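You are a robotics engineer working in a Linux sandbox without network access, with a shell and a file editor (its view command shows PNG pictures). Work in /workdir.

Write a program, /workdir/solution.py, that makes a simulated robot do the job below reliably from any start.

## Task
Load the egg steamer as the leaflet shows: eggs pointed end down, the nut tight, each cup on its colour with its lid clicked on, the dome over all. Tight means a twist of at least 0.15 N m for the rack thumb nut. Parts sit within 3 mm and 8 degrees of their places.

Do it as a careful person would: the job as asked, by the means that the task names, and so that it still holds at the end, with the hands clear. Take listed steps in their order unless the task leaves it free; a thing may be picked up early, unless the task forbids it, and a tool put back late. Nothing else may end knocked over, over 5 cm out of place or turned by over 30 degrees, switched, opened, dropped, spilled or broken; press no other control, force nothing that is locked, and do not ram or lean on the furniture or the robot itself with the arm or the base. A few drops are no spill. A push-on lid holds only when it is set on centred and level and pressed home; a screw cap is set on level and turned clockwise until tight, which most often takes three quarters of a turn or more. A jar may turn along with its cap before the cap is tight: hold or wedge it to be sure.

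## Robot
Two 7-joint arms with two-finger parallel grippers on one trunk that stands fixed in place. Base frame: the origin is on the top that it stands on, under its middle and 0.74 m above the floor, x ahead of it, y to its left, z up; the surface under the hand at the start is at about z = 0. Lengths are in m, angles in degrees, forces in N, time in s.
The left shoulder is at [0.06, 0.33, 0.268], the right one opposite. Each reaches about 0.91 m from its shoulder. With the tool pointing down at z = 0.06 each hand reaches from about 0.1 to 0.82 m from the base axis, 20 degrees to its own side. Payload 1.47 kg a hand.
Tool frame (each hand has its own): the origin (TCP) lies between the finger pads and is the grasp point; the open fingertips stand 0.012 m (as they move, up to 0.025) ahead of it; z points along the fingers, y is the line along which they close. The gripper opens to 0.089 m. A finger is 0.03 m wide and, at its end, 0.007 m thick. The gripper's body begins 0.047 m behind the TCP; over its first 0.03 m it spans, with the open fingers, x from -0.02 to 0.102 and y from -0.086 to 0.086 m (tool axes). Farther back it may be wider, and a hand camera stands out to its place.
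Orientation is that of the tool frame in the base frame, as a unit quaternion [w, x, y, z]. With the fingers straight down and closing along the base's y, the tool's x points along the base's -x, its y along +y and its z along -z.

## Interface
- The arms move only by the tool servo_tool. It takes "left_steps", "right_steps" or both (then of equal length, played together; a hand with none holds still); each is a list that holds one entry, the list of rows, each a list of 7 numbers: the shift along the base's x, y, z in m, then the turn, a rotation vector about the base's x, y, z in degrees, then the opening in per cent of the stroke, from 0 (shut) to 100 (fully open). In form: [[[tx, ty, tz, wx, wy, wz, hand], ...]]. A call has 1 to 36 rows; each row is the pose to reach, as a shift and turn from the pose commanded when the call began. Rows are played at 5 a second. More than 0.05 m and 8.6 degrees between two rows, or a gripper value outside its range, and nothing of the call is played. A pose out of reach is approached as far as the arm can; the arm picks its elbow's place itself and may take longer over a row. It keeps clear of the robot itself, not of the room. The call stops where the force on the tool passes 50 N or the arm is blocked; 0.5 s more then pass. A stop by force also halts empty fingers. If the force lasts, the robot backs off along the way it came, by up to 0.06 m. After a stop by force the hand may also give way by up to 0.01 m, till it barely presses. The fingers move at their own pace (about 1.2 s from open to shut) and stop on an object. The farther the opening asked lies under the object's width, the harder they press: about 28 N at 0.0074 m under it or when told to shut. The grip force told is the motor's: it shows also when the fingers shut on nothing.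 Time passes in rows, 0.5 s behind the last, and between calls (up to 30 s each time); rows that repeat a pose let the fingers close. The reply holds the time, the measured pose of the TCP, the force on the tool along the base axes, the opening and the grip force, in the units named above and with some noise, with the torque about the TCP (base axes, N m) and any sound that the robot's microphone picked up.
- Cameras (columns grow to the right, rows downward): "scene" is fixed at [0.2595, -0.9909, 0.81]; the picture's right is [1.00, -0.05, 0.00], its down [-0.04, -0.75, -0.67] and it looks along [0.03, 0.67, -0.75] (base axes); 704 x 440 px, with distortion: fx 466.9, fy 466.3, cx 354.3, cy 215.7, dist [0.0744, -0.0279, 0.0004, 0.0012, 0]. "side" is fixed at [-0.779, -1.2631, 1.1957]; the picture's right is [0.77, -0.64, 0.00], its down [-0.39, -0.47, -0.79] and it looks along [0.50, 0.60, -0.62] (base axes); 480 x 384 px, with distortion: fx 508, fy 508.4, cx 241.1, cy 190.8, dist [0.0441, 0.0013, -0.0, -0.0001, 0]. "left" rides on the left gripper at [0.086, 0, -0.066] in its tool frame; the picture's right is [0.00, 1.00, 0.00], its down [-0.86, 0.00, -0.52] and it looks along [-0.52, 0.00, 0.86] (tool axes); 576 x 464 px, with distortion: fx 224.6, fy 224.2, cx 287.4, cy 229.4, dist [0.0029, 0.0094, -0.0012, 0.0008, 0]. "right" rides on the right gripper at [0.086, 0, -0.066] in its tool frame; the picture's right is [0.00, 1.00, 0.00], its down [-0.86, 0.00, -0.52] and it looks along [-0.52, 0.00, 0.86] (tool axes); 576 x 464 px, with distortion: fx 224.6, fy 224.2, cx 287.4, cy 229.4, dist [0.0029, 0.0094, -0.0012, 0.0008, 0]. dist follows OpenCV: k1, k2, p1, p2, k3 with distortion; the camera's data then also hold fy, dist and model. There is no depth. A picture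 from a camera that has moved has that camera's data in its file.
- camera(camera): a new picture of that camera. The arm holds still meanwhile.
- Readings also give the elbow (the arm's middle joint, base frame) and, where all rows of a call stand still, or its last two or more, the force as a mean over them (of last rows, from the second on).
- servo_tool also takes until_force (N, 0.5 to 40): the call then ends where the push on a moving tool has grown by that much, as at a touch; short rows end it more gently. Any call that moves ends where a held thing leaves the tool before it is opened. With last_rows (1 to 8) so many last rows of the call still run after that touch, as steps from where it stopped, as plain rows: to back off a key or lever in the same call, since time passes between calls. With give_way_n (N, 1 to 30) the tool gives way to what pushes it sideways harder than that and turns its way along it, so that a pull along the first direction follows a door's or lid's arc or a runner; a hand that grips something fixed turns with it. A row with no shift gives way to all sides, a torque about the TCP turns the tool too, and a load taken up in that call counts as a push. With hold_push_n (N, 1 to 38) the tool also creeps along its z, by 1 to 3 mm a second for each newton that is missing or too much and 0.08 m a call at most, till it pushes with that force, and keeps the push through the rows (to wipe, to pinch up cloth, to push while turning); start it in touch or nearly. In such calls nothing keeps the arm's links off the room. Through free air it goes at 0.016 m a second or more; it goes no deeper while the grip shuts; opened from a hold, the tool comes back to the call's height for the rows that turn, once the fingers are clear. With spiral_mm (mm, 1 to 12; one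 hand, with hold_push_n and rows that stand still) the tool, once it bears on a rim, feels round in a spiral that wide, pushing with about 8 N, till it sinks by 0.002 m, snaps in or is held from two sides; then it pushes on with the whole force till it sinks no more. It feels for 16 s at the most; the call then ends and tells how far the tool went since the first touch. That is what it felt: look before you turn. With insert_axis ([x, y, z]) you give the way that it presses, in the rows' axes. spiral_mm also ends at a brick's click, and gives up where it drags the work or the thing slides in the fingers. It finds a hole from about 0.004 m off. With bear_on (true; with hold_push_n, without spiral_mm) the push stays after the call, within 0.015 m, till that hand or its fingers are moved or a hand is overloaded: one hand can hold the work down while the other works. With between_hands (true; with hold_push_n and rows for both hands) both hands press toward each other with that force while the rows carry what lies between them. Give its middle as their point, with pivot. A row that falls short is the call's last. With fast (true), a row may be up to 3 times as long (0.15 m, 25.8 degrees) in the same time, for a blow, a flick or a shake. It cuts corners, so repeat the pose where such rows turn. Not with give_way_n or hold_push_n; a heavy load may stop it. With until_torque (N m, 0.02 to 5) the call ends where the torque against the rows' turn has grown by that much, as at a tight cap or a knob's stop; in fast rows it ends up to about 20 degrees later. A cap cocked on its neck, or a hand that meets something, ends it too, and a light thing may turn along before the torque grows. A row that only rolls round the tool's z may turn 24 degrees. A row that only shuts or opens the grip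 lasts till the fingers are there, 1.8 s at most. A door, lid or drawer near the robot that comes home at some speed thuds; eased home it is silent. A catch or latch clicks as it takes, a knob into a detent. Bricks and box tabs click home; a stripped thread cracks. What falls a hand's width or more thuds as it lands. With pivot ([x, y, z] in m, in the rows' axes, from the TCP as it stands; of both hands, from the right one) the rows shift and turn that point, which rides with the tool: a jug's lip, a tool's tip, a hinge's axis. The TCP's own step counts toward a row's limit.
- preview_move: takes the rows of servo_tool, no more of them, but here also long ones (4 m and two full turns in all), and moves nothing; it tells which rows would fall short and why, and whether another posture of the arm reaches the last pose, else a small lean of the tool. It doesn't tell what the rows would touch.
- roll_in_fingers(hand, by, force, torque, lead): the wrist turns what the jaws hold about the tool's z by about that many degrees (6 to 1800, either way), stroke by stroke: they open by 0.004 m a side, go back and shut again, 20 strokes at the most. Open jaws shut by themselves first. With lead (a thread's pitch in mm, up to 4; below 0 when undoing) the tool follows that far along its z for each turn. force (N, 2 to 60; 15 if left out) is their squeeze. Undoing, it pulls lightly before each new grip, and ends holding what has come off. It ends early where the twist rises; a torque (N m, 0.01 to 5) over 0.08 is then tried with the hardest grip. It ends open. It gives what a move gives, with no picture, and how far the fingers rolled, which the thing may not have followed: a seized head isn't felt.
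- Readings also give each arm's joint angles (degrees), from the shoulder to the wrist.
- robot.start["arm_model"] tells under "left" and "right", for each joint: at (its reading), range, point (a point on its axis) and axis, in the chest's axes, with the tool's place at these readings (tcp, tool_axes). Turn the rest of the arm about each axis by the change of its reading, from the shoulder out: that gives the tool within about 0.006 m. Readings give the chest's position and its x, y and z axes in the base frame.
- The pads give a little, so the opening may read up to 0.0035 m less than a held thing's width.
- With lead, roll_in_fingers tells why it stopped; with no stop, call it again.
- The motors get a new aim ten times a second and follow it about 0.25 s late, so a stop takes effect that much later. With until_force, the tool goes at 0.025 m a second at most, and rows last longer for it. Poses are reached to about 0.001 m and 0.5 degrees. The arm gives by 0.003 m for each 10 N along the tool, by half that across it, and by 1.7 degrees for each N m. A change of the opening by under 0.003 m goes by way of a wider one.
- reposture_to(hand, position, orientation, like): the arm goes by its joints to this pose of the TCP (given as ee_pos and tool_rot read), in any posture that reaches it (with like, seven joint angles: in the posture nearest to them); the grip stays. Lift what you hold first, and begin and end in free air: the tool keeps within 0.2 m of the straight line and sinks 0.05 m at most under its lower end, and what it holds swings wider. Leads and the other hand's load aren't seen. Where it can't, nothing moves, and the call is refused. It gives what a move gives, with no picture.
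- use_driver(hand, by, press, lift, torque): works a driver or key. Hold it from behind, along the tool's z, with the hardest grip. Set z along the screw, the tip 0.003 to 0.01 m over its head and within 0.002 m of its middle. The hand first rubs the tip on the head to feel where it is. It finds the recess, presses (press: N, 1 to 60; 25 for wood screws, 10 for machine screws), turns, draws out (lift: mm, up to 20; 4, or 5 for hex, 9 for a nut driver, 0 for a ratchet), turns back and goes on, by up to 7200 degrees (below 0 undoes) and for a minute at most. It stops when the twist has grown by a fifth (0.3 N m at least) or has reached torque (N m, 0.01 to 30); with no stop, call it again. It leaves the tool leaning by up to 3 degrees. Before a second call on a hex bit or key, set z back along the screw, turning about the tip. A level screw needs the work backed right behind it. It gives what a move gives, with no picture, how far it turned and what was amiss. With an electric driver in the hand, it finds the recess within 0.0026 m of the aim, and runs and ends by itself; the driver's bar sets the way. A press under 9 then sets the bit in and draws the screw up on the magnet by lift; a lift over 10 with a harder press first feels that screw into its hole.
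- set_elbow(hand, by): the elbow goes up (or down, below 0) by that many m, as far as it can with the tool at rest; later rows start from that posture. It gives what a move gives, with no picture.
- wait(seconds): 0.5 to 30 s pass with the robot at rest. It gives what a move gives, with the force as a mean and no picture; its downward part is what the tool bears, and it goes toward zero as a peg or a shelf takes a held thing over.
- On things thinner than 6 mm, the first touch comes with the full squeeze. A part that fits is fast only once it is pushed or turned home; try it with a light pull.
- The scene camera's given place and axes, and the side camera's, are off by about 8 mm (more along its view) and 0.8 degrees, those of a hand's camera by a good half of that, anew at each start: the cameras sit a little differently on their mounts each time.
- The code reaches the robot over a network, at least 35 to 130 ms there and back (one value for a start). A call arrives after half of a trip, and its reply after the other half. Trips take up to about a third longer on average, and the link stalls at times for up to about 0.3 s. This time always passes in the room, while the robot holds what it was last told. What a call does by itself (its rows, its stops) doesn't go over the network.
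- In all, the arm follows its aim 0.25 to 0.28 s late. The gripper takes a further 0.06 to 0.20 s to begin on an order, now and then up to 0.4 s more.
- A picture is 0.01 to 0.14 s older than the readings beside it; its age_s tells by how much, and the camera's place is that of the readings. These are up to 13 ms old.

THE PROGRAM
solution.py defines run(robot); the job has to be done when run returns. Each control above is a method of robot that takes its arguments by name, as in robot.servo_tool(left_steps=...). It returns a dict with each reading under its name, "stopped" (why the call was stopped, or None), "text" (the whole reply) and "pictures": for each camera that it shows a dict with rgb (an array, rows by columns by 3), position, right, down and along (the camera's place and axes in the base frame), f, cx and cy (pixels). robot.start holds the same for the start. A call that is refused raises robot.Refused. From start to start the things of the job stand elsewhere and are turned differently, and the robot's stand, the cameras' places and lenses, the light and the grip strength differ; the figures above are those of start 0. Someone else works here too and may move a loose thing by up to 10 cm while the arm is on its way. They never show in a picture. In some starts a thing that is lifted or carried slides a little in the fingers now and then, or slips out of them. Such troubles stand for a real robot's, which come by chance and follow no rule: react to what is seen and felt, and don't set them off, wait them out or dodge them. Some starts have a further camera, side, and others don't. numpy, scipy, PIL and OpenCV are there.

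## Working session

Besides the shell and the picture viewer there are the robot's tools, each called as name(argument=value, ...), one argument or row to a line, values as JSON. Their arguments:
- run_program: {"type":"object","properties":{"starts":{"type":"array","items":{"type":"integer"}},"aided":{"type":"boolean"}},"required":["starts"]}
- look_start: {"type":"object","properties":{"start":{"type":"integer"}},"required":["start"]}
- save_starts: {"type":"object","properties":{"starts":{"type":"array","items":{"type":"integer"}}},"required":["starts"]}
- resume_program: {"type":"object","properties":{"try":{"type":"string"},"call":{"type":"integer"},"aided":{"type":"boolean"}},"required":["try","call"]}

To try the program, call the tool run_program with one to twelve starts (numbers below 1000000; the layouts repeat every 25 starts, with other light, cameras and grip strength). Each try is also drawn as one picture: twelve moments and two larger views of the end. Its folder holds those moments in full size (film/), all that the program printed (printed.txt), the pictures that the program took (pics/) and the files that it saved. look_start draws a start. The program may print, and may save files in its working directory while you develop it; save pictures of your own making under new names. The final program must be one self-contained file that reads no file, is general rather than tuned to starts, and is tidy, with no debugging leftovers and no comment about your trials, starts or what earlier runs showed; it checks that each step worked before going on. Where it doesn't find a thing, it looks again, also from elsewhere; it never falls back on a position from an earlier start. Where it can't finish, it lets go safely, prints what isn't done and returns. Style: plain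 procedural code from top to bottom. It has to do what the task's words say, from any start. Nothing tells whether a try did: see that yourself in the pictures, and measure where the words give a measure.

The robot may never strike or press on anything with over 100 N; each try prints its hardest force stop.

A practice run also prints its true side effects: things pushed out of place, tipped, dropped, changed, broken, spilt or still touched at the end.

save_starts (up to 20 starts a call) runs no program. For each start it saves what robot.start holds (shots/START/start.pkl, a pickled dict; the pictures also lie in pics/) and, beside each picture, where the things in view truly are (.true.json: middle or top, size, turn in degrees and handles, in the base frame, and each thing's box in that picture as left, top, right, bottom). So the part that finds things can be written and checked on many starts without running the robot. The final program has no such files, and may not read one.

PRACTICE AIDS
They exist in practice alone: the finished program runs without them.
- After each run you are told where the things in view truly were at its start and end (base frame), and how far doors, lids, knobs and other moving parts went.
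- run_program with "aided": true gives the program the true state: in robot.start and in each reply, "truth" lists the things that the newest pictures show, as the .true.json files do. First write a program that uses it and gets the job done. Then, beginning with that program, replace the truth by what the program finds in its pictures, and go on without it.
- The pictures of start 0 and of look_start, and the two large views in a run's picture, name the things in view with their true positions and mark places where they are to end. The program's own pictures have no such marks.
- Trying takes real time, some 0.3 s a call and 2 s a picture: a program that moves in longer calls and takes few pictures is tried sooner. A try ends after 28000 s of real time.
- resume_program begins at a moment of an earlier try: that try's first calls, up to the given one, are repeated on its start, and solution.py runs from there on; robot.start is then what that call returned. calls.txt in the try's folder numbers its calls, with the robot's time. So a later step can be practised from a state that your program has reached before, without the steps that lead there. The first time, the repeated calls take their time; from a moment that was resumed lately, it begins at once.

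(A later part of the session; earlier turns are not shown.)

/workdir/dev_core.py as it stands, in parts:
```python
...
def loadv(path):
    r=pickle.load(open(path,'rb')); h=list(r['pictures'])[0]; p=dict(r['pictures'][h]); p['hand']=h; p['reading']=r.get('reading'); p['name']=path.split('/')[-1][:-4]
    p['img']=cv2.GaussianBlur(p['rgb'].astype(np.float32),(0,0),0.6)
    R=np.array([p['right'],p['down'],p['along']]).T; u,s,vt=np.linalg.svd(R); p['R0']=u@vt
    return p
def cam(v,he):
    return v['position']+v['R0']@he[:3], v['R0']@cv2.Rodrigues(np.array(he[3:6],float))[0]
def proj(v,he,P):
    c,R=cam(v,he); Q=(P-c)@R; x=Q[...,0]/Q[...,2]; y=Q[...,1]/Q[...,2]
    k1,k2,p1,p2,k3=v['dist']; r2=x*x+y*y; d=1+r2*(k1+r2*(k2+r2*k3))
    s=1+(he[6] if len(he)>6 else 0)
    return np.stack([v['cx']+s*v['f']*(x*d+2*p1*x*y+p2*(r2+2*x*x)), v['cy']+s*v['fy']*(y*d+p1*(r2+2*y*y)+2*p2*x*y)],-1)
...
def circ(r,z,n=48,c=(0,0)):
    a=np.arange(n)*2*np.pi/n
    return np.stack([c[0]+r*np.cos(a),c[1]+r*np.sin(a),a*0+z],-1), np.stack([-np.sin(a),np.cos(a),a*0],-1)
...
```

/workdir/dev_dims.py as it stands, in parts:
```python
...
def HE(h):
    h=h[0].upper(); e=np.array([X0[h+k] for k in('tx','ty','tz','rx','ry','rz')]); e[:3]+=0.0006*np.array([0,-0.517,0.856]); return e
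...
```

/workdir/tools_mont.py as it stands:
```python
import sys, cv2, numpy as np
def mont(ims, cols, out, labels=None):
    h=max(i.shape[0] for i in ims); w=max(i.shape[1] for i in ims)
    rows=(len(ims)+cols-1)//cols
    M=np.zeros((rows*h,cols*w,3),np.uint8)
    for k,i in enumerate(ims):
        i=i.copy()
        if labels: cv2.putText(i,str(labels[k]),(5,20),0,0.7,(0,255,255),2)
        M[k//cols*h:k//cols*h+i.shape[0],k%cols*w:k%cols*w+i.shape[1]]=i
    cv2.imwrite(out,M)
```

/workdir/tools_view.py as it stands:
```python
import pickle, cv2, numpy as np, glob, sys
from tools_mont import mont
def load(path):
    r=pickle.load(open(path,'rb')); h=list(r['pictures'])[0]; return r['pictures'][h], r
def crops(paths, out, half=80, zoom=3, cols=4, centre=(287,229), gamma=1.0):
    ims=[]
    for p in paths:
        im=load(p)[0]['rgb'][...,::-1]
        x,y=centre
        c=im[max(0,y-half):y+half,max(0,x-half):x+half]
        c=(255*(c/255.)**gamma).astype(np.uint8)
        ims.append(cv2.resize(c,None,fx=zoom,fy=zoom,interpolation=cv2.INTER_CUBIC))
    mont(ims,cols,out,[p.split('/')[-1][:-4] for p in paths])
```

run_program(
  starts=[0,25],
  aided=true,
)

```text
start 0: the program ran to its end; ended at 156 s after 124 calls; force stops 0; side effects: none; picture: runs/012_start0/film.png
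truly, at the start (base frame, m): egg steamer base middle [0.32, -0.209, 0.039], turned -80.0 degrees; egg rack middle [0.398, 0.052, 0.01], turned -58.0 degrees; brown egg middle [0.164, 0.069, 0.032], turned -91.0 degrees; brown egg middle [0.163, 0.011, 0.032], turned -91.0 degrees; brown egg middle [0.163, -0.047, 0.032], turned -91.0 degrees; brown egg middle [0.222, 0.068, 0.032], turned -91.0 degrees; brown egg middle [0.221, 0.01, 0.032], turned -91.0 degrees; brown egg middle [0.221, -0.048, 0.032], turned -91.0 degrees; tier post middle [0.123, 0.2, 0.041], turned -76.0 degrees; cup rack middle [0.36, 0.268, 0.01], turned -119.0 degrees; green egg bite cup middle [0.161, -0.291, 0.015], turned -113.0 degrees; orange egg bite cup middle [0.19, -0.368, 0.015], turned -117.0 degrees; green egg bite cup middle [0.319, -0.392, 0.015], turned -81.0 degrees; orange egg bite cup middle [0.236, -0.449, 0.015], turned -91.0 degrees; steamer dome middle [0.457, -0.43, 0.075], turned -88.0 degrees; rack thumb nut middle [0.203, 0.199, 0.009], turned -102.0 degrees
truly, at the end (base frame, m): egg steamer base middle [0.32, -0.209, 0.039], turned -80.0 degrees; egg rack middle [0.398, 0.052, 0.01], turned -58.0 degrees; brown egg middle [0.164, 0.069, 0.032], turned -91.0 degrees; brown egg middle [0.163, 0.011, 0.032], turned -91.0 degrees; brown egg middle [0.163, -0.047, 0.032], turned -91.0 degrees; brown egg middle [0.222, 0.068, 0.032], turned -91.0 degrees; brown egg middle [0.221, 0.01, 0.032], turned -91.0 degrees; brown egg middle [0.221, -0.048, 0.032], turned -91.0 degrees; tier post middle [0.123, 0.2, 0.041], turned -76.0 degrees; cup rack middle [0.36, 0.268, 0.01], turned -119.0 degrees; green egg bite cup middle [0.161, -0.291, 0.015], turned -113.0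 degrees; orange egg bite cup middle [0.194, -0.369, 0.015], turned -116.0 degrees; green egg bite cup middle [0.322, -0.393, 0.015], turned -80.0 degrees; orange egg bite cup middle [0.237, -0.45, 0.015], turned -92.0 degrees; steamer dome middle [0.32, -0.209, 0.124], turned -49.0 degrees; rack thumb nut middle [0.203, 0.199, 0.009], turned -102.0 degrees

start 25: the program ran to its end; ended at 145 s after 122 calls; force stops 0; side effects: none; picture: runs/012_start25/film.png
truly, at the start (base frame, m): egg steamer base middle [0.32, -0.209, 0.039], turned -80.0 degrees; egg rack middle [0.398, 0.052, 0.01], turned -58.0 degrees; brown egg middle [0.164, 0.069, 0.032], turned -91.0 degrees; brown egg middle [0.163, 0.011, 0.032], turned -91.0 degrees; brown egg middle [0.163, -0.047, 0.032], turned -91.0 degrees; brown egg middle [0.222, 0.068, 0.032], turned -91.0 degrees; brown egg middle [0.221, 0.01, 0.032], turned -91.0 degrees; brown egg middle [0.221, -0.048, 0.032], turned -91.0 degrees; tier post middle [0.123, 0.2, 0.041], turned -76.0 degrees; cup rack middle [0.36, 0.268, 0.01], turned -119.0 degrees; green egg bite cup middle [0.161, -0.291, 0.015], turned -113.0 degrees; orange egg bite cup middle [0.19, -0.368, 0.015], turned -117.0 degrees; green egg bite cup middle [0.319, -0.392, 0.015], turned -81.0 degrees; orange egg bite cup middle [0.236, -0.449, 0.015], turned -91.0 degrees; steamer dome middle [0.457, -0.43, 0.075], turned -88.0 degrees; rack thumb nut middle [0.203, 0.199, 0.009], turned -102.0 degrees
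truly, at the end (base frame, m): egg steamer base middle [0.32, -0.209, 0.039], turned -80.0 degrees; egg rack middle [0.398, 0.052, 0.01], turned -58.0 degrees; brown egg middle [0.164, 0.069, 0.032], turned -91.0 degrees; brown egg middle [0.163, 0.011, 0.032], turned -91.0 degrees; brown egg middle [0.163, -0.047, 0.032], turned -91.0 degrees; brown egg middle [0.222, 0.068, 0.032], turned -91.0 degrees; brown egg middle [0.221, 0.01, 0.032], turned -91.0 degrees; brown egg middle [0.221, -0.048, 0.032], turned -91.0 degrees; tier post middle [0.123, 0.2, 0.041], turned -76.0 degrees; cup rack middle [0.36, 0.268, 0.01], turned -119.0 degrees; green egg bite cup middle [0.161, -0.291, 0.015], turned -113.0 degrees; orange egg bite cup middle [0.193, -0.369, 0.015], turned -115.0 degrees; green egg bite cup middle [0.322, -0.394, 0.015], turned -80.0 degrees; orange egg bite cup middle [0.237, -0.45, 0.015], turned -93.0 degrees; steamer dome middle [0.319, -0.209, 0.124], turned -48.0 degrees; rack thumb nut middle [0.203, 0.199, 0.009], turned -102.0 degrees
```

```bash
cd /workdir; for s in 0 25; do echo == $s; cut -c1-290 runs/012_start$s/log.txt | grep -v "settle\|^go\|STOP" | sed 's/"stopped in row.*as was asked.*/FORCE/'; done
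```

```text
== 0
t0 1797884222.2033577
var 0
   truth []
   down 10.0 [0.2637, -0.6119, 0.0263] F [0.0, 0.2, 0.1] M [-0.03, 0.02, -0.02] open 0.0608 0.0 []
   grip 0.0470 14.2 [0.265, -0.6114, 0.0275] F [-0.2, 0.9, 2.1] M [0.02, 0.13, -0.08] open 0.0529 17.2 []
   lifted 15.6 [0.2652, -0.6114, 0.0992] F [0.6, -0.9, -0.9] M [-0.03, 0.01, 0.0] open 0.0529 16.2 []
   truth []
   put 0.0468 24.9 [0.2393, -0.4535, 0.0562] F [-1.3, 0.1, 0.0] M [0.0, 0.06, 0.01] open 0.0529 16.2 [FORCE
   truth [([0.36, 0.268, 0.01], -119.0, 0), ([0.161, -0.291, 0.015], -113.0, 0), ([0.19, -0.368, 0.015], -117.0, 0), ([0.319, -0.392, 0.015], -81.0, 0), ([0.236, -0.449, 0.015], -91.0, 0)]
   press 26.6 [0.2386, -0.4534, 0.054] F [0.6, 0.0, 0.2] M [0.0, 0.03, -0.02] open 0.0529 16.3 []
   press 28.3 [0.2385, -0.4536, 0.0522] F [0.4, -0.1, -0.3] M [0.04, 0.02, 0.01] open 0.0529 16.7 []
   press 29.9 [0.2388, -0.4538, 0.0509] F [-1.8, 1.8, 4.2] M [-0.02, 0.07, -0.06] open 0.0529 16.7 ['heard: snap']
   press 31.5 [0.2391, -0.4538, 0.0505] F [-1.9, 2.8, 9.6] M [0.01, 0.12, -0.04] open 0.0529 16.9 []
   press 33.2 [0.2393, -0.4541, 0.0503] F [-1.6, 1.1, 11.9] M [0.02, 0.1, 0.01] open 0.0529 16.8 []
   press 34.8 [0.2396, -0.4547, 0.049] F [-1.0, 3.8, 14.8] M [0.11, 0.05, 0.01] open 0.0529 16.7 []
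   press 36.4 [0.2399, -0.4549, 0.0478] F [-2.1, 1.0, 14.0] M [0.07, 0.04, 0.0] open 0.0529 16.0 []
   press 38.0 [0.2404, -0.4554, 0.0457] F [-1.0, -0.7, 13.3] M [0.05, 0.08, 0.03] open 0.0529 16.3 []
   grip 0.0610 39.7 [0.24, -0.455, 0.0457] F [-0.2, 0.1, -0.4] M [0.0, 0.0, -0.02] open 0.0606 0.0 []
   truth [([0.36, 0.268, 0.01], -119.0, 0), ([0.161, -0.291, 0.015], -113.0, 0), ([0.19, -0.368, 0.015], -117.0, 0), ([0.319, -0.392, 0.015], -81.0, 0), ([0.237, -0.45, 0.015], -92.0, 0)]
   truth []
   down 50.0 [0.3093, -0.4952, 0.0235] F [0.2, -0.3, 0.1] M [0.02, 0.03, -0.01] open 0.0606 0.1 []
   grip 0.0470 54.1 [0.3101, -0.4947, 0.0246] F [-0.6, 0.5, 0.5] M [0.01, -0.05, 0.0] open 0.0528 16.1 []
   lifted 55.6 [0.3103, -0.495, 0.0988] F [-0.5, -1.1, 0.1] M [0.0, 0.0, -0.01] open 0.0528 16.6 []
   truth []
   put 0.0442 62.7 [0.3175, -0.3941, 0.065] F [0.2, 0.3, 0.1] M [0.05, 0.0, -0.02] open 0.0528 16.3 [FORCE
   truth [([0.36, 0.268, 0.01], -119.0, 0), ([0.161, -0.291, 0.015], -113.0, 0), ([0.19, -0.368, 0.015], -117.0, 0), ([0.319, -0.392, 0.015], -81.0, 0), ([0.237, -0.45, 0.015], -92.0, 0)]
   grip 0.0610 64.4 [0.3179, -0.3942, 0.0657] F [0.1, 0.1, 0.5] M [0.04, -0.01, 0.0] open 0.0612 0.1 []
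   truth [([0.36, 0.268, 0.01], -119.0, 0), ([0.161, -0.291, 0.015], -113.0, 0), ([0.19, -0.368, 0.015], -117.0, 0), ([0.319, -0.392, 0.015], -81.0, 0), ([0.237, -0.45, 0.015], -92.0, 0)]
   tip touch 70.2 [0.3199, -0.3922, 0.0588] F [0.2, -0.1, 0.5] M [0.0, 0.02, 0.0] open 0.0003 20.6 ['heard: snap', FORCE
   press 71.8 [0.3202, -0.3931, 0.0585] F [-1.8, -1.2, 5.9] M [-0.06, 0.03, -0.01] open 0.0003 22.0 []
   press 73.4 [0.3207, -0.393, 0.0585] F [-3.0, 0.1, 9.8] M [0.09, 0.09, 0.01] open 0.0003 22.0 []
   press 75.1 [0.3212, -0.3933, 0.0584] F [-4.6, 2.3, 15.9] M [0.14, 0.1, 0.0] open 0.0003 21.7 []
   press 76.7 [0.3217, -0.3933, 0.0583] F [-3.9, -0.7, 17.0] M [-0.02, 0.13, 0.03] open 0.0003 21.4 []
   press 78.3 [0.3221, -0.3935, 0.0583] F [-5.1, 0.3, 21.4] M [-0.02, 0.12, -0.02] open 0.0003 21.8 []
   press 79.9 [0.3232, -0.3933, 0.0583] F [-7.1, 0.5, 27.4] M [0.01, 0.19, 0.02] open 0.0003 22.1 []
   truth [([0.36, 0.268, 0.01], -119.0, 0), ([0.161, -0.291, 0.015], -113.0, 0), ([0.19, -0.368, 0.015], -117.0, 0), ([0.322, -0.393, 0.015], -80.0, 0), ([0.237, -0.45, 0.015], -92.0, 0)]
   truth []
   down 92.3 [0.167, -0.6452, 0.0269] F [-0.1, 0.7, -0.7] M [0.03, -0.02, 0.04] open 0.0608 0.1 []
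   grip 0.0470 96.5 [0.1673, -0.6445, 0.027] F [0.2, -0.8, 0.7] M [-0.03, 0.0, 0.04] open 0.0528 16.4 []
   lifted 97.9 [0.1655, -0.6435, 0.1007] F [-0.2, 0.0, -0.1] M [-0.03, -0.01, 0.02] open 0.0528 15.9 []
   truth []
   put 0.0476 108.5 [0.2011, -0.3714, 0.0549] F [-0.1, 0.8, -0.5] M [-0.01, 0.03, 0.01] open 0.0528 15.9 [FORCE
   truth [([0.36, 0.268, 0.01], -119.0, 0), ([0.161, -0.291, 0.015], -113.0, 0), ([0.19, -0.368, 0.015], -117.0, 0), ([0.322, -0.393, 0.015], -80.0, 0), ([0.237, -0.45, 0.015], -92.0, 0)]
   press 110.2 [0.2019, -0.3712, 0.0542] F [-1.3, 1.1, 3.3] M [0.06, 0.06, -0.01] open 0.0528 15.8 []
   press 111.8 [0.2017, -0.3716, 0.0529] F [-0.8, 1.0, 5.0] M [0.01, 0.01, -0.03] open 0.0528 15.6 []
   press 113.5 [0.202, -0.3718, 0.0522] F [-3.3, 1.4, 10.1] M [0.08, 0.1, -0.02] open 0.0528 16.0 []
   press 115.1 [0.2017, -0.3715, 0.0506] F [-4.2, -1.9, 11.9] M [-0.14, 0.13, -0.05] open 0.0528 15.7 ['heard: snap']
   press 116.7 [0.202, -0.3711, 0.0479] F [-4.9, -2.3, 12.0] M [-0.04, 0.18, 0.01] open 0.0528 16.2 []
   press 118.3 [0.2025, -0.3714, 0.0472] F [-4.3, 1.5, 13.5] M [0.02, 0.16, -0.02] open 0.0528 16.1 []
   press 119.9 [0.203, -0.3712, 0.0459] F [-3.1, -1.6, 15.0] M [0.02, 0.21, 0.0] open 0.0528 16.2 []
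   press 121.6 [0.2034, -0.3715, 0.044] F [-0.4, 1.7, 13.1] M [0.05, 0.19, -0.04] open 0.0525 16.6 []
   grip 0.0610 123.0 [0.2038, -0.3716, 0.0442] F [0.1, 0.7, 0.4] M [0.01, 0.01, 0.01] open 0.0608 0.1 []
   truth [([0.36, 0.268, 0.01], -119.0, 0), ([0.161, -0.291, 0.015], -113.0, 0), ([0.194, -0.369, 0.015], -116.0, 0), ([0.322, -0.393, 0.015], -80.0, 0), ([0.237, -0.45, 0.015], -92.0, 0)]
   truth [([0.459, -0.43, 0.075], -88.0, 0)]
   down 137.1 [0.4576, -0.4288, 0.156] F [-0.4, 0.1, -0.8] M [0.06, 0.0, 0.04] open 0.04 0.1 []
   grip 0.0000 140.8 [0.4575, -0.4297, 0.1559] F [0.0, -0.3, 1.4] M [-0.35, 0.11, -0.08] open 0.0318 27.9 []
   lifted 142.6 [0.4555, -0.4303, 0.2394] F [0.0, -0.9, -1.8] M [0.01, 0.02, -0.03] open 0.0318 28.2 []
   truth [([0.32, -0.209, 0.039], -80.0, 0), ([0.325, -0.208, 0.152], -49.0, 0)]
   put 0.1920 152.9 [0.3222, -0.2099, 0.2094] F [-0.4, -0.5, -1.3] M [-0.03, 0.05, -0.04] open 0.0318 27.8 [FORCE
   grip 0.0396 154.2 [0.3223, -0.2099, 0.2095] F [-0.1, 0.3, 0.1] M [0.04, 0.0, -0.02] open 0.0396 0.0 []
   up 155.2 [0.3227, -0.2084, 0.2413] F [-0.3, 0.3, 0.2] M [0.01, -0.03, 0.04] open 0.0396 0.1 []
   truth [([0.32, -0.209, 0.039], -80.0, 0), ([0.32, -0.209, 0.124], -49.0, 3)]
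[{'name': 'egg steamer base', 'centre': [0.32, -0.209, 0.039], 'size': [0.18, 0.18, 0.078], 'yaw': -80.0, 'tilt': 0, 'foot_top_z': [0.0, 0.078]}, {'name': 'egg rack', 'centre': [0.398, 0.052, 0.01], 'size': [0.156, 0.156, 0.02], 'yaw': -58.0, 'tilt': 0, 'foot_top_z': [0.0, 0.02]}, {'name':
t1 1797884442.843356
== 25
t0 1797884222.487613
var 0
   truth []
   down 9.4 [0.265, -0.6104, 0.0268] F [0.8, -0.9, -0.5] M [0.0, -0.01, -0.02] open 0.0607 0.0 []
   grip 0.0470 13.6 [0.2648, -0.6116, 0.0268] F [-0.1, 0.2, -0.3] M [0.0, 0.02, 0.0] open 0.0532 16.8 []
   lifted 14.9 [0.266, -0.6109, 0.0996] F [0.4, -0.4, -0.4] M [0.04, 0.02, 0.02] open 0.0532 16.7 []
   truth []
   put 0.0468 24.6 [0.2382, -0.4532, 0.0499] F [1.2, -0.2, 0.6] M [-0.02, 0.01, 0.01] open 0.0532 16.1 ['heard: snap', FORCE
   truth [([0.36, 0.268, 0.01], -119.0, 0), ([0.161, -0.291, 0.015], -113.0, 0), ([0.19, -0.368, 0.015], -117.0, 0), ([0.319, -0.392, 0.015], -81.0, 0), ([0.236, -0.448, 0.015], -92.0, 0)]
   press 26.2 [0.2384, -0.4534, 0.0498] F [-1.1, 1.9, 6.7] M [0.07, 0.05, 0.0] open 0.0532 16.3 []
   press 27.8 [0.2388, -0.4538, 0.0494] F [-4.3, 3.2, 15.8] M [0.09, 0.19, -0.01] open 0.0532 16.4 []
   press 29.4 [0.2396, -0.4544, 0.0481] F [-3.4, 2.8, 14.4] M [0.12, 0.05, 0.03] open 0.0532 16.9 []
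   press 30.9 [0.2401, -0.4549, 0.0472] F [-3.2, 1.6, 16.7] M [0.12, 0.14, 0.01] open 0.0532 16.1 []
   press 32.5 [0.2403, -0.4553, 0.0453] F [-1.9, 0.9, 16.2] M [0.08, 0.12, 0.03] open 0.0532 16.2 []
   press 34.1 [0.2406, -0.4559, 0.0436] F [-0.8, 3.1, 17.5] M [0.17, 0.04, 0.05] open 0.0532 16.0 []
   press 35.6 [0.2406, -0.4562, 0.0417] F [-1.3, 0.8, 16.2] M [0.08, 0.15, 0.01] open 0.0532 15.6 []
   press 37.2 [0.2409, -0.4562, 0.0397] F [-0.2, -0.5, 15.1] M [0.09, 0.11, 0.02] open 0.0529 15.5 []
   grip 0.0610 38.6 [0.2407, -0.4562, 0.0397] F [0.0, -0.4, 0.0] M [0.0, 0.03, -0.03] open 0.061 0.0 []
   truth [([0.36, 0.268, 0.01], -119.0, 0), ([0.161, -0.291, 0.015], -113.0, 0), ([0.19, -0.368, 0.015], -117.0, 0), ([0.319, -0.392, 0.015], -81.0, 0), ([0.237, -0.45, 0.015], -93.0, 0)]
   truth []
   down 48.3 [0.3102, -0.4944, 0.0243] F [0.4, -0.1, 0.3] M [0.03, 0.02, 0.0] open 0.061 0.1 []
   grip 0.0470 50.3 [0.3102, -0.4955, 0.0244] F [0.4, 1.1, 0.0] M [-0.01, 0.02, -0.02] open 0.0527 15.5 []
   lifted 51.6 [0.3106, -0.4949, 0.1017] F [0.1, 0.2, 0.0] M [-0.01, 0.0, -0.01] open 0.0527 16.4 []
   truth []
   put 0.0442 58.5 [0.3181, -0.3939, 0.0633] F [0.1, -0.2, -0.5] M [-0.02, 0.01, 0.01] open 0.0527 16.2 [FORCE
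   truth [([0.36, 0.268, 0.01], -119.0, 0), ([0.161, -0.291, 0.015], -113.0, 0), ([0.19, -0.368, 0.015], -117.0, 0), ([0.319, -0.392, 0.015], -81.0, 0), ([0.237, -0.45, 0.015], -93.0, 0)]
   grip 0.0610 59.8 [0.3181, -0.3939, 0.0632] F [0.0, 0.1, -0.3] M [-0.01, 0.03, -0.02] open 0.061 0.0 []
   truth [([0.36, 0.268, 0.01], -119.0, 0), ([0.161, -0.291, 0.015], -113.0, 0), ([0.19, -0.368, 0.015], -117.0, 0), ([0.319, -0.392, 0.015], -81.0, 0), ([0.237, -0.45, 0.015], -93.0, 0)]
   tip touch 65.3 [0.3187, -0.392, 0.0584] F [-1.1, 0.4, 1.4] M [-0.01, -0.02, 0.0] open 0.0 21.7 ['heard: snap', FORCE
   press 66.8 [0.319, -0.3917, 0.0583] F [-1.5, -0.4, 5.0] M [-0.01, 0.04, -0.02] open 0.0 22.0 []
   press 68.4 [0.3189, -0.3919, 0.0583] F [-2.0, 2.5, 7.2] M [0.1, 0.06, 0.01] open 0.0 21.8 []
   press 70.0 [0.3199, -0.3923, 0.0585] F [-4.2, 2.2, 17.7] M [0.13, 0.15, 0.0] open 0.0 21.7 []
   press 71.6 [0.3206, -0.3924, 0.0584] F [-6.9, 1.3, 22.3] M [0.11, 0.18, 0.0] open 0.0 22.2 []
   press 73.1 [0.3211, -0.3929, 0.0585] F [-6.3, 3.6, 23.8] M [0.15, 0.14, 0.02] open 0.0 21.9 []
   press 74.7 [0.322, -0.3931, 0.0583] F [-6.2, 1.0, 28.8] M [0.03, 0.15, 0.01] open 0.0 22.2 []
   truth [([0.36, 0.268, 0.01], -119.0, 0), ([0.161, -0.291, 0.015], -113.0, 0), ([0.19, -0.368, 0.015], -117.0, 0), ([0.322, -0.394, 0.015], -80.0, 0), ([0.237, -0.45, 0.015], -93.0, 0)]
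   truth []
   down 84.9 [0.1661, -0.6443, 0.0281] F [0.5, 0.6, 0.2] M [0.01, -0.02, -0.02] open 0.0607 0.1 []
   grip 0.0470 88.9 [0.1671, -0.6452, 0.0271] F [1.0, -0.3, 0.0] M [-0.03, 0.01, -0.01] open 0.0531 16.2 []
   lifted 90.3 [0.1693, -0.6443, 0.0996] F [0.4, -0.7, -0.4] M [0.02, -0.03, 0.01] open 0.0531 15.9 []
   truth []
   put 0.0476 100.4 [0.2, -0.3712, 0.0553] F [-0.1, 0.2, 0.1] M [0.05, 0.01, 0.03] open 0.0531 16.4 [FORCE
   truth [([0.36, 0.268, 0.01], -119.0, 0), ([0.161, -0.291, 0.015], -113.0, 0), ([0.19, -0.368, 0.015], -117.0, 0), ([0.322, -0.394, 0.015], -80.0, 0), ([0.237, -0.45, 0.015], -93.0, 0)]
   press 102.0 [0.2002, -0.3713, 0.0536] F [0.2, 0.1, -0.5] M [0.05, 0.01, 0.0] open 0.0531 16.3 []
   press 103.6 [0.2009, -0.3719, 0.0514] F [0.4, -0.5, 1.1] M [-0.01, 0.02, -0.01] open 0.0531 16.2 []
   press 105.2 [0.2009, -0.3721, 0.0503] F [-1.6, 0.9, 6.2] M [0.06, 0.01, 0.01] open 0.0531 16.5 ['heard: snap']
   press 106.8 [0.201, -0.372, 0.0501] F [-3.2, -2.1, 11.6] M [0.04, 0.14, 0.06] open 0.0531 15.9 []
   press 108.3 [0.2016, -0.3717, 0.0491] F [-2.7, -0.2, 14.0] M [0.03, 0.12, 0.01] open 0.0531 16.8 []
   press 109.9 [0.202, -0.372, 0.0484] F [-2.3, 1.7, 16.9] M [0.04, 0.19, -0.01] open 0.0531 16.5 []
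   press 111.5 [0.2024, -0.3724, 0.0464] F [-1.7, 1.7, 16.2] M [0.08, 0.15, 0.0] open 0.0531 16.7 []
   press 113.0 [0.2028, -0.3723, 0.0436] F [-1.0, 1.4, 15.2] M [0.02, 0.19, 0.01] open 0.0523 16.4 []
   grip 0.0610 114.6 [0.2025, -0.3723, 0.0437] F [0.3, 0.0, -0.4] M [0.0, 0.02, 0.0] open 0.061 0.0 []
   truth [([0.36, 0.268, 0.01], -119.0, 0), ([0.161, -0.291, 0.015], -113.0, 0), ([0.193, -0.369, 0.015], -115.0, 0), ([0.322, -0.394, 0.015], -80.0, 0), ([0.237, -0.45, 0.015], -93.0, 0)]
   truth [([0.46, -0.43, 0.075], -89.0, 0)]
   down 126.6 [0.4565, -0.4295, 0.1563] F [-0.4, 0.2, -0.4] M [-0.02, 0.0, 0.0] open 0.0401 0.0 []
   grip 0.0000 130.3 [0.4573, -0.4302, 0.155] F [0.8, -0.3, 0.3] M [0.0, 0.01, 0.02] open 0.0314 27.8 []
   lifted 131.9 [0.4558, -0.4299, 0.2409] F [-0.6, 0.6, -2.4] M [0.01, -0.01, 0.01] open 0.0314 27.9 []
   truth [([0.32, -0.209, 0.039], -80.0, 0), ([0.328, -0.207, 0.151], -49.0, 0)]
   put 0.1920 141.8 [0.3239, -0.2096, 0.2087] F [-0.4, 0.3, -1.3] M [0.01, 0.06, 0.01] open 0.0314 28.0 [FORCE
   grip 0.0396 143.0 [0.3239, -0.2094, 0.2088] F [-0.2, 1.4, -0.4] M [0.02, 0.03, 0.0] open 0.0395 0.4 []
   up 143.9 [0.3226, -0.2105, 0.2413] F [0.5, -1.1, -0.4] M [0.02, 0.01, 0.0] open 0.0395 0.0 []
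   truth [([0.32, -0.209, 0.039], -80.0, 0), ([0.319, -0.209, 0.124], -48.0, 7)]
[{'name': 'egg steamer base', 'centre': [0.32, -0.209, 0.039], 'size': [0.18, 0.18, 0.078], 'yaw': -80.0, 'tilt': 0, 'foot_top_z': [0.0, 0.078]}, {'name': 'egg rack', 'centre': [0.398, 0.052, 0.01], 'size': [0.156, 0.156, 0.02], 'yaw': -58.0, 'tilt': 0, 'foot_top_z': [0.0, 0.02]}, {'name':
t1 1797884432.1574275
```

```bash
cd /workdir; python3 -c "
from tools_view import *
ps=['0/lid0_pre','0/lid0_over','0/lid0_post','25/lid1_over','25/lid1_post','25/lid2_over','25/dom_pre','25/ste_over','25/dome_done']
ims=[load('runs/012_start'+p+'.pkl')[0]['rgb'][...,::-1] for p in ps]
mont(ims,3,'tmp/m0.png',ps)
"
```

```text
(no output)
```

View /workdir/tmp/m0.png

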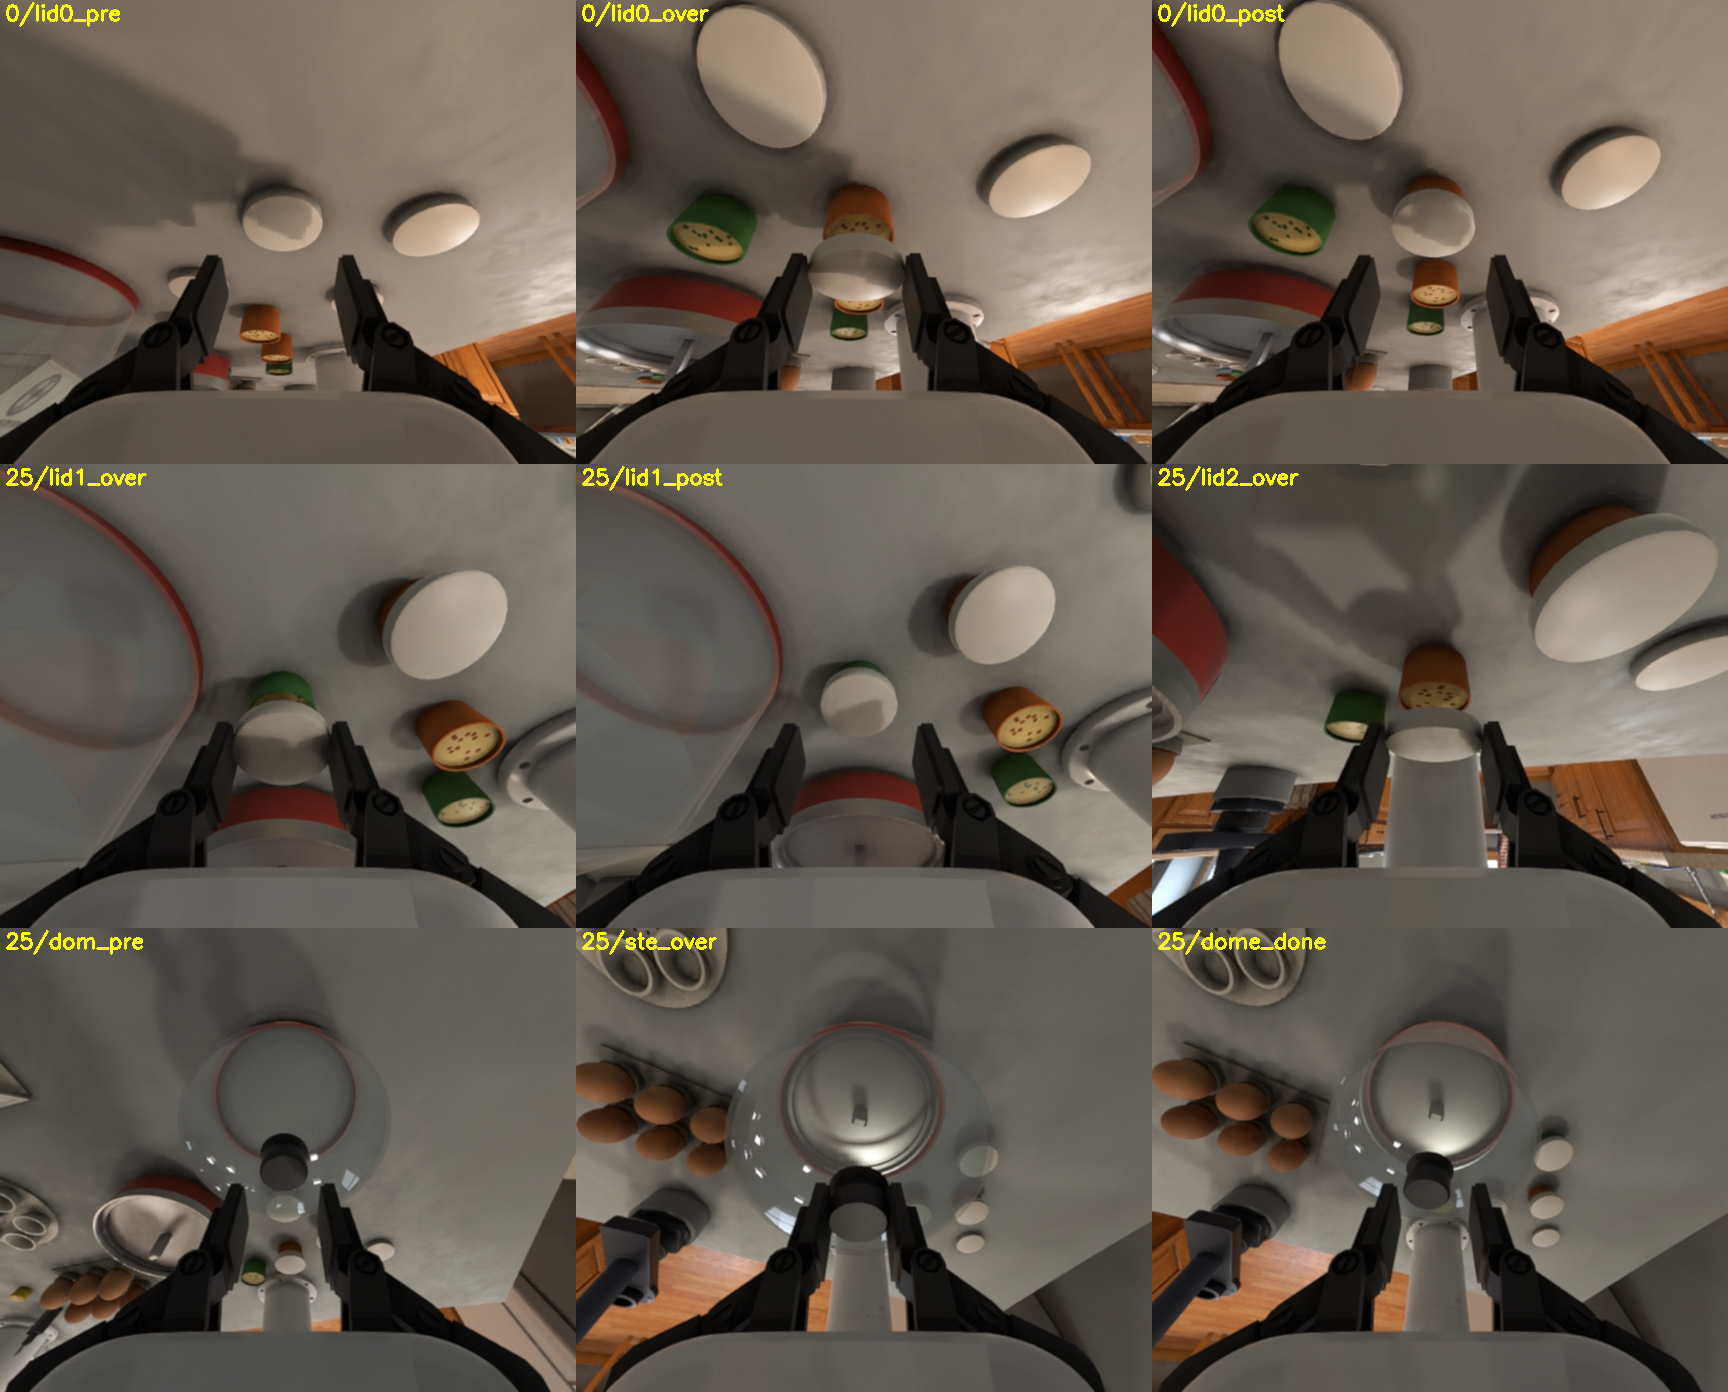

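```bash
cd /workdir; python3 - <<'E'
from dev_dims import *
ims=[];lab=[]
for n,h in [('runs/008_start0/post_over','L'),('runs/009_start0/cup rack_over','L'),('runs/008_start0/rack_over','L'),('runs/007_start0/Leg2','L'),('runs/007_start0/Leg1','L'),('runs/007_start0/Leg3','L')]:
    v=loadv(n+'.pkl'); im=v['rgb'][...,::-1].copy()
    for r,z,c in [(0.05,0,(0,255,0)),(0.05,0.05,(0,255,255)),(0.05,0.1,(255,0,255)),(0.02,0.15,(255,255,0))]:
        P,_=circ(r,z); 
        cc,R=cam(v,HE(h))
        for q,p in zip(proj(v,HE(h),P),P):
            if (p-cc)@R[:,2]>0.02 and abs(q).max()<2000: cv2.circle(im,tuple(np.round(q).astype(int)),1,c,-1)
    ims.append(im); lab.append(n.split('/')[-1])
mont(ims,3,'tmp/m0.png',lab)
import glob
S=[cv2.imread(f) for f in sorted(glob.glob('shots/*/pics/000_side.png'))]
print(len(S)); mont(S[:12],4,'tmp/m1.png')
E
```

```text
25
```

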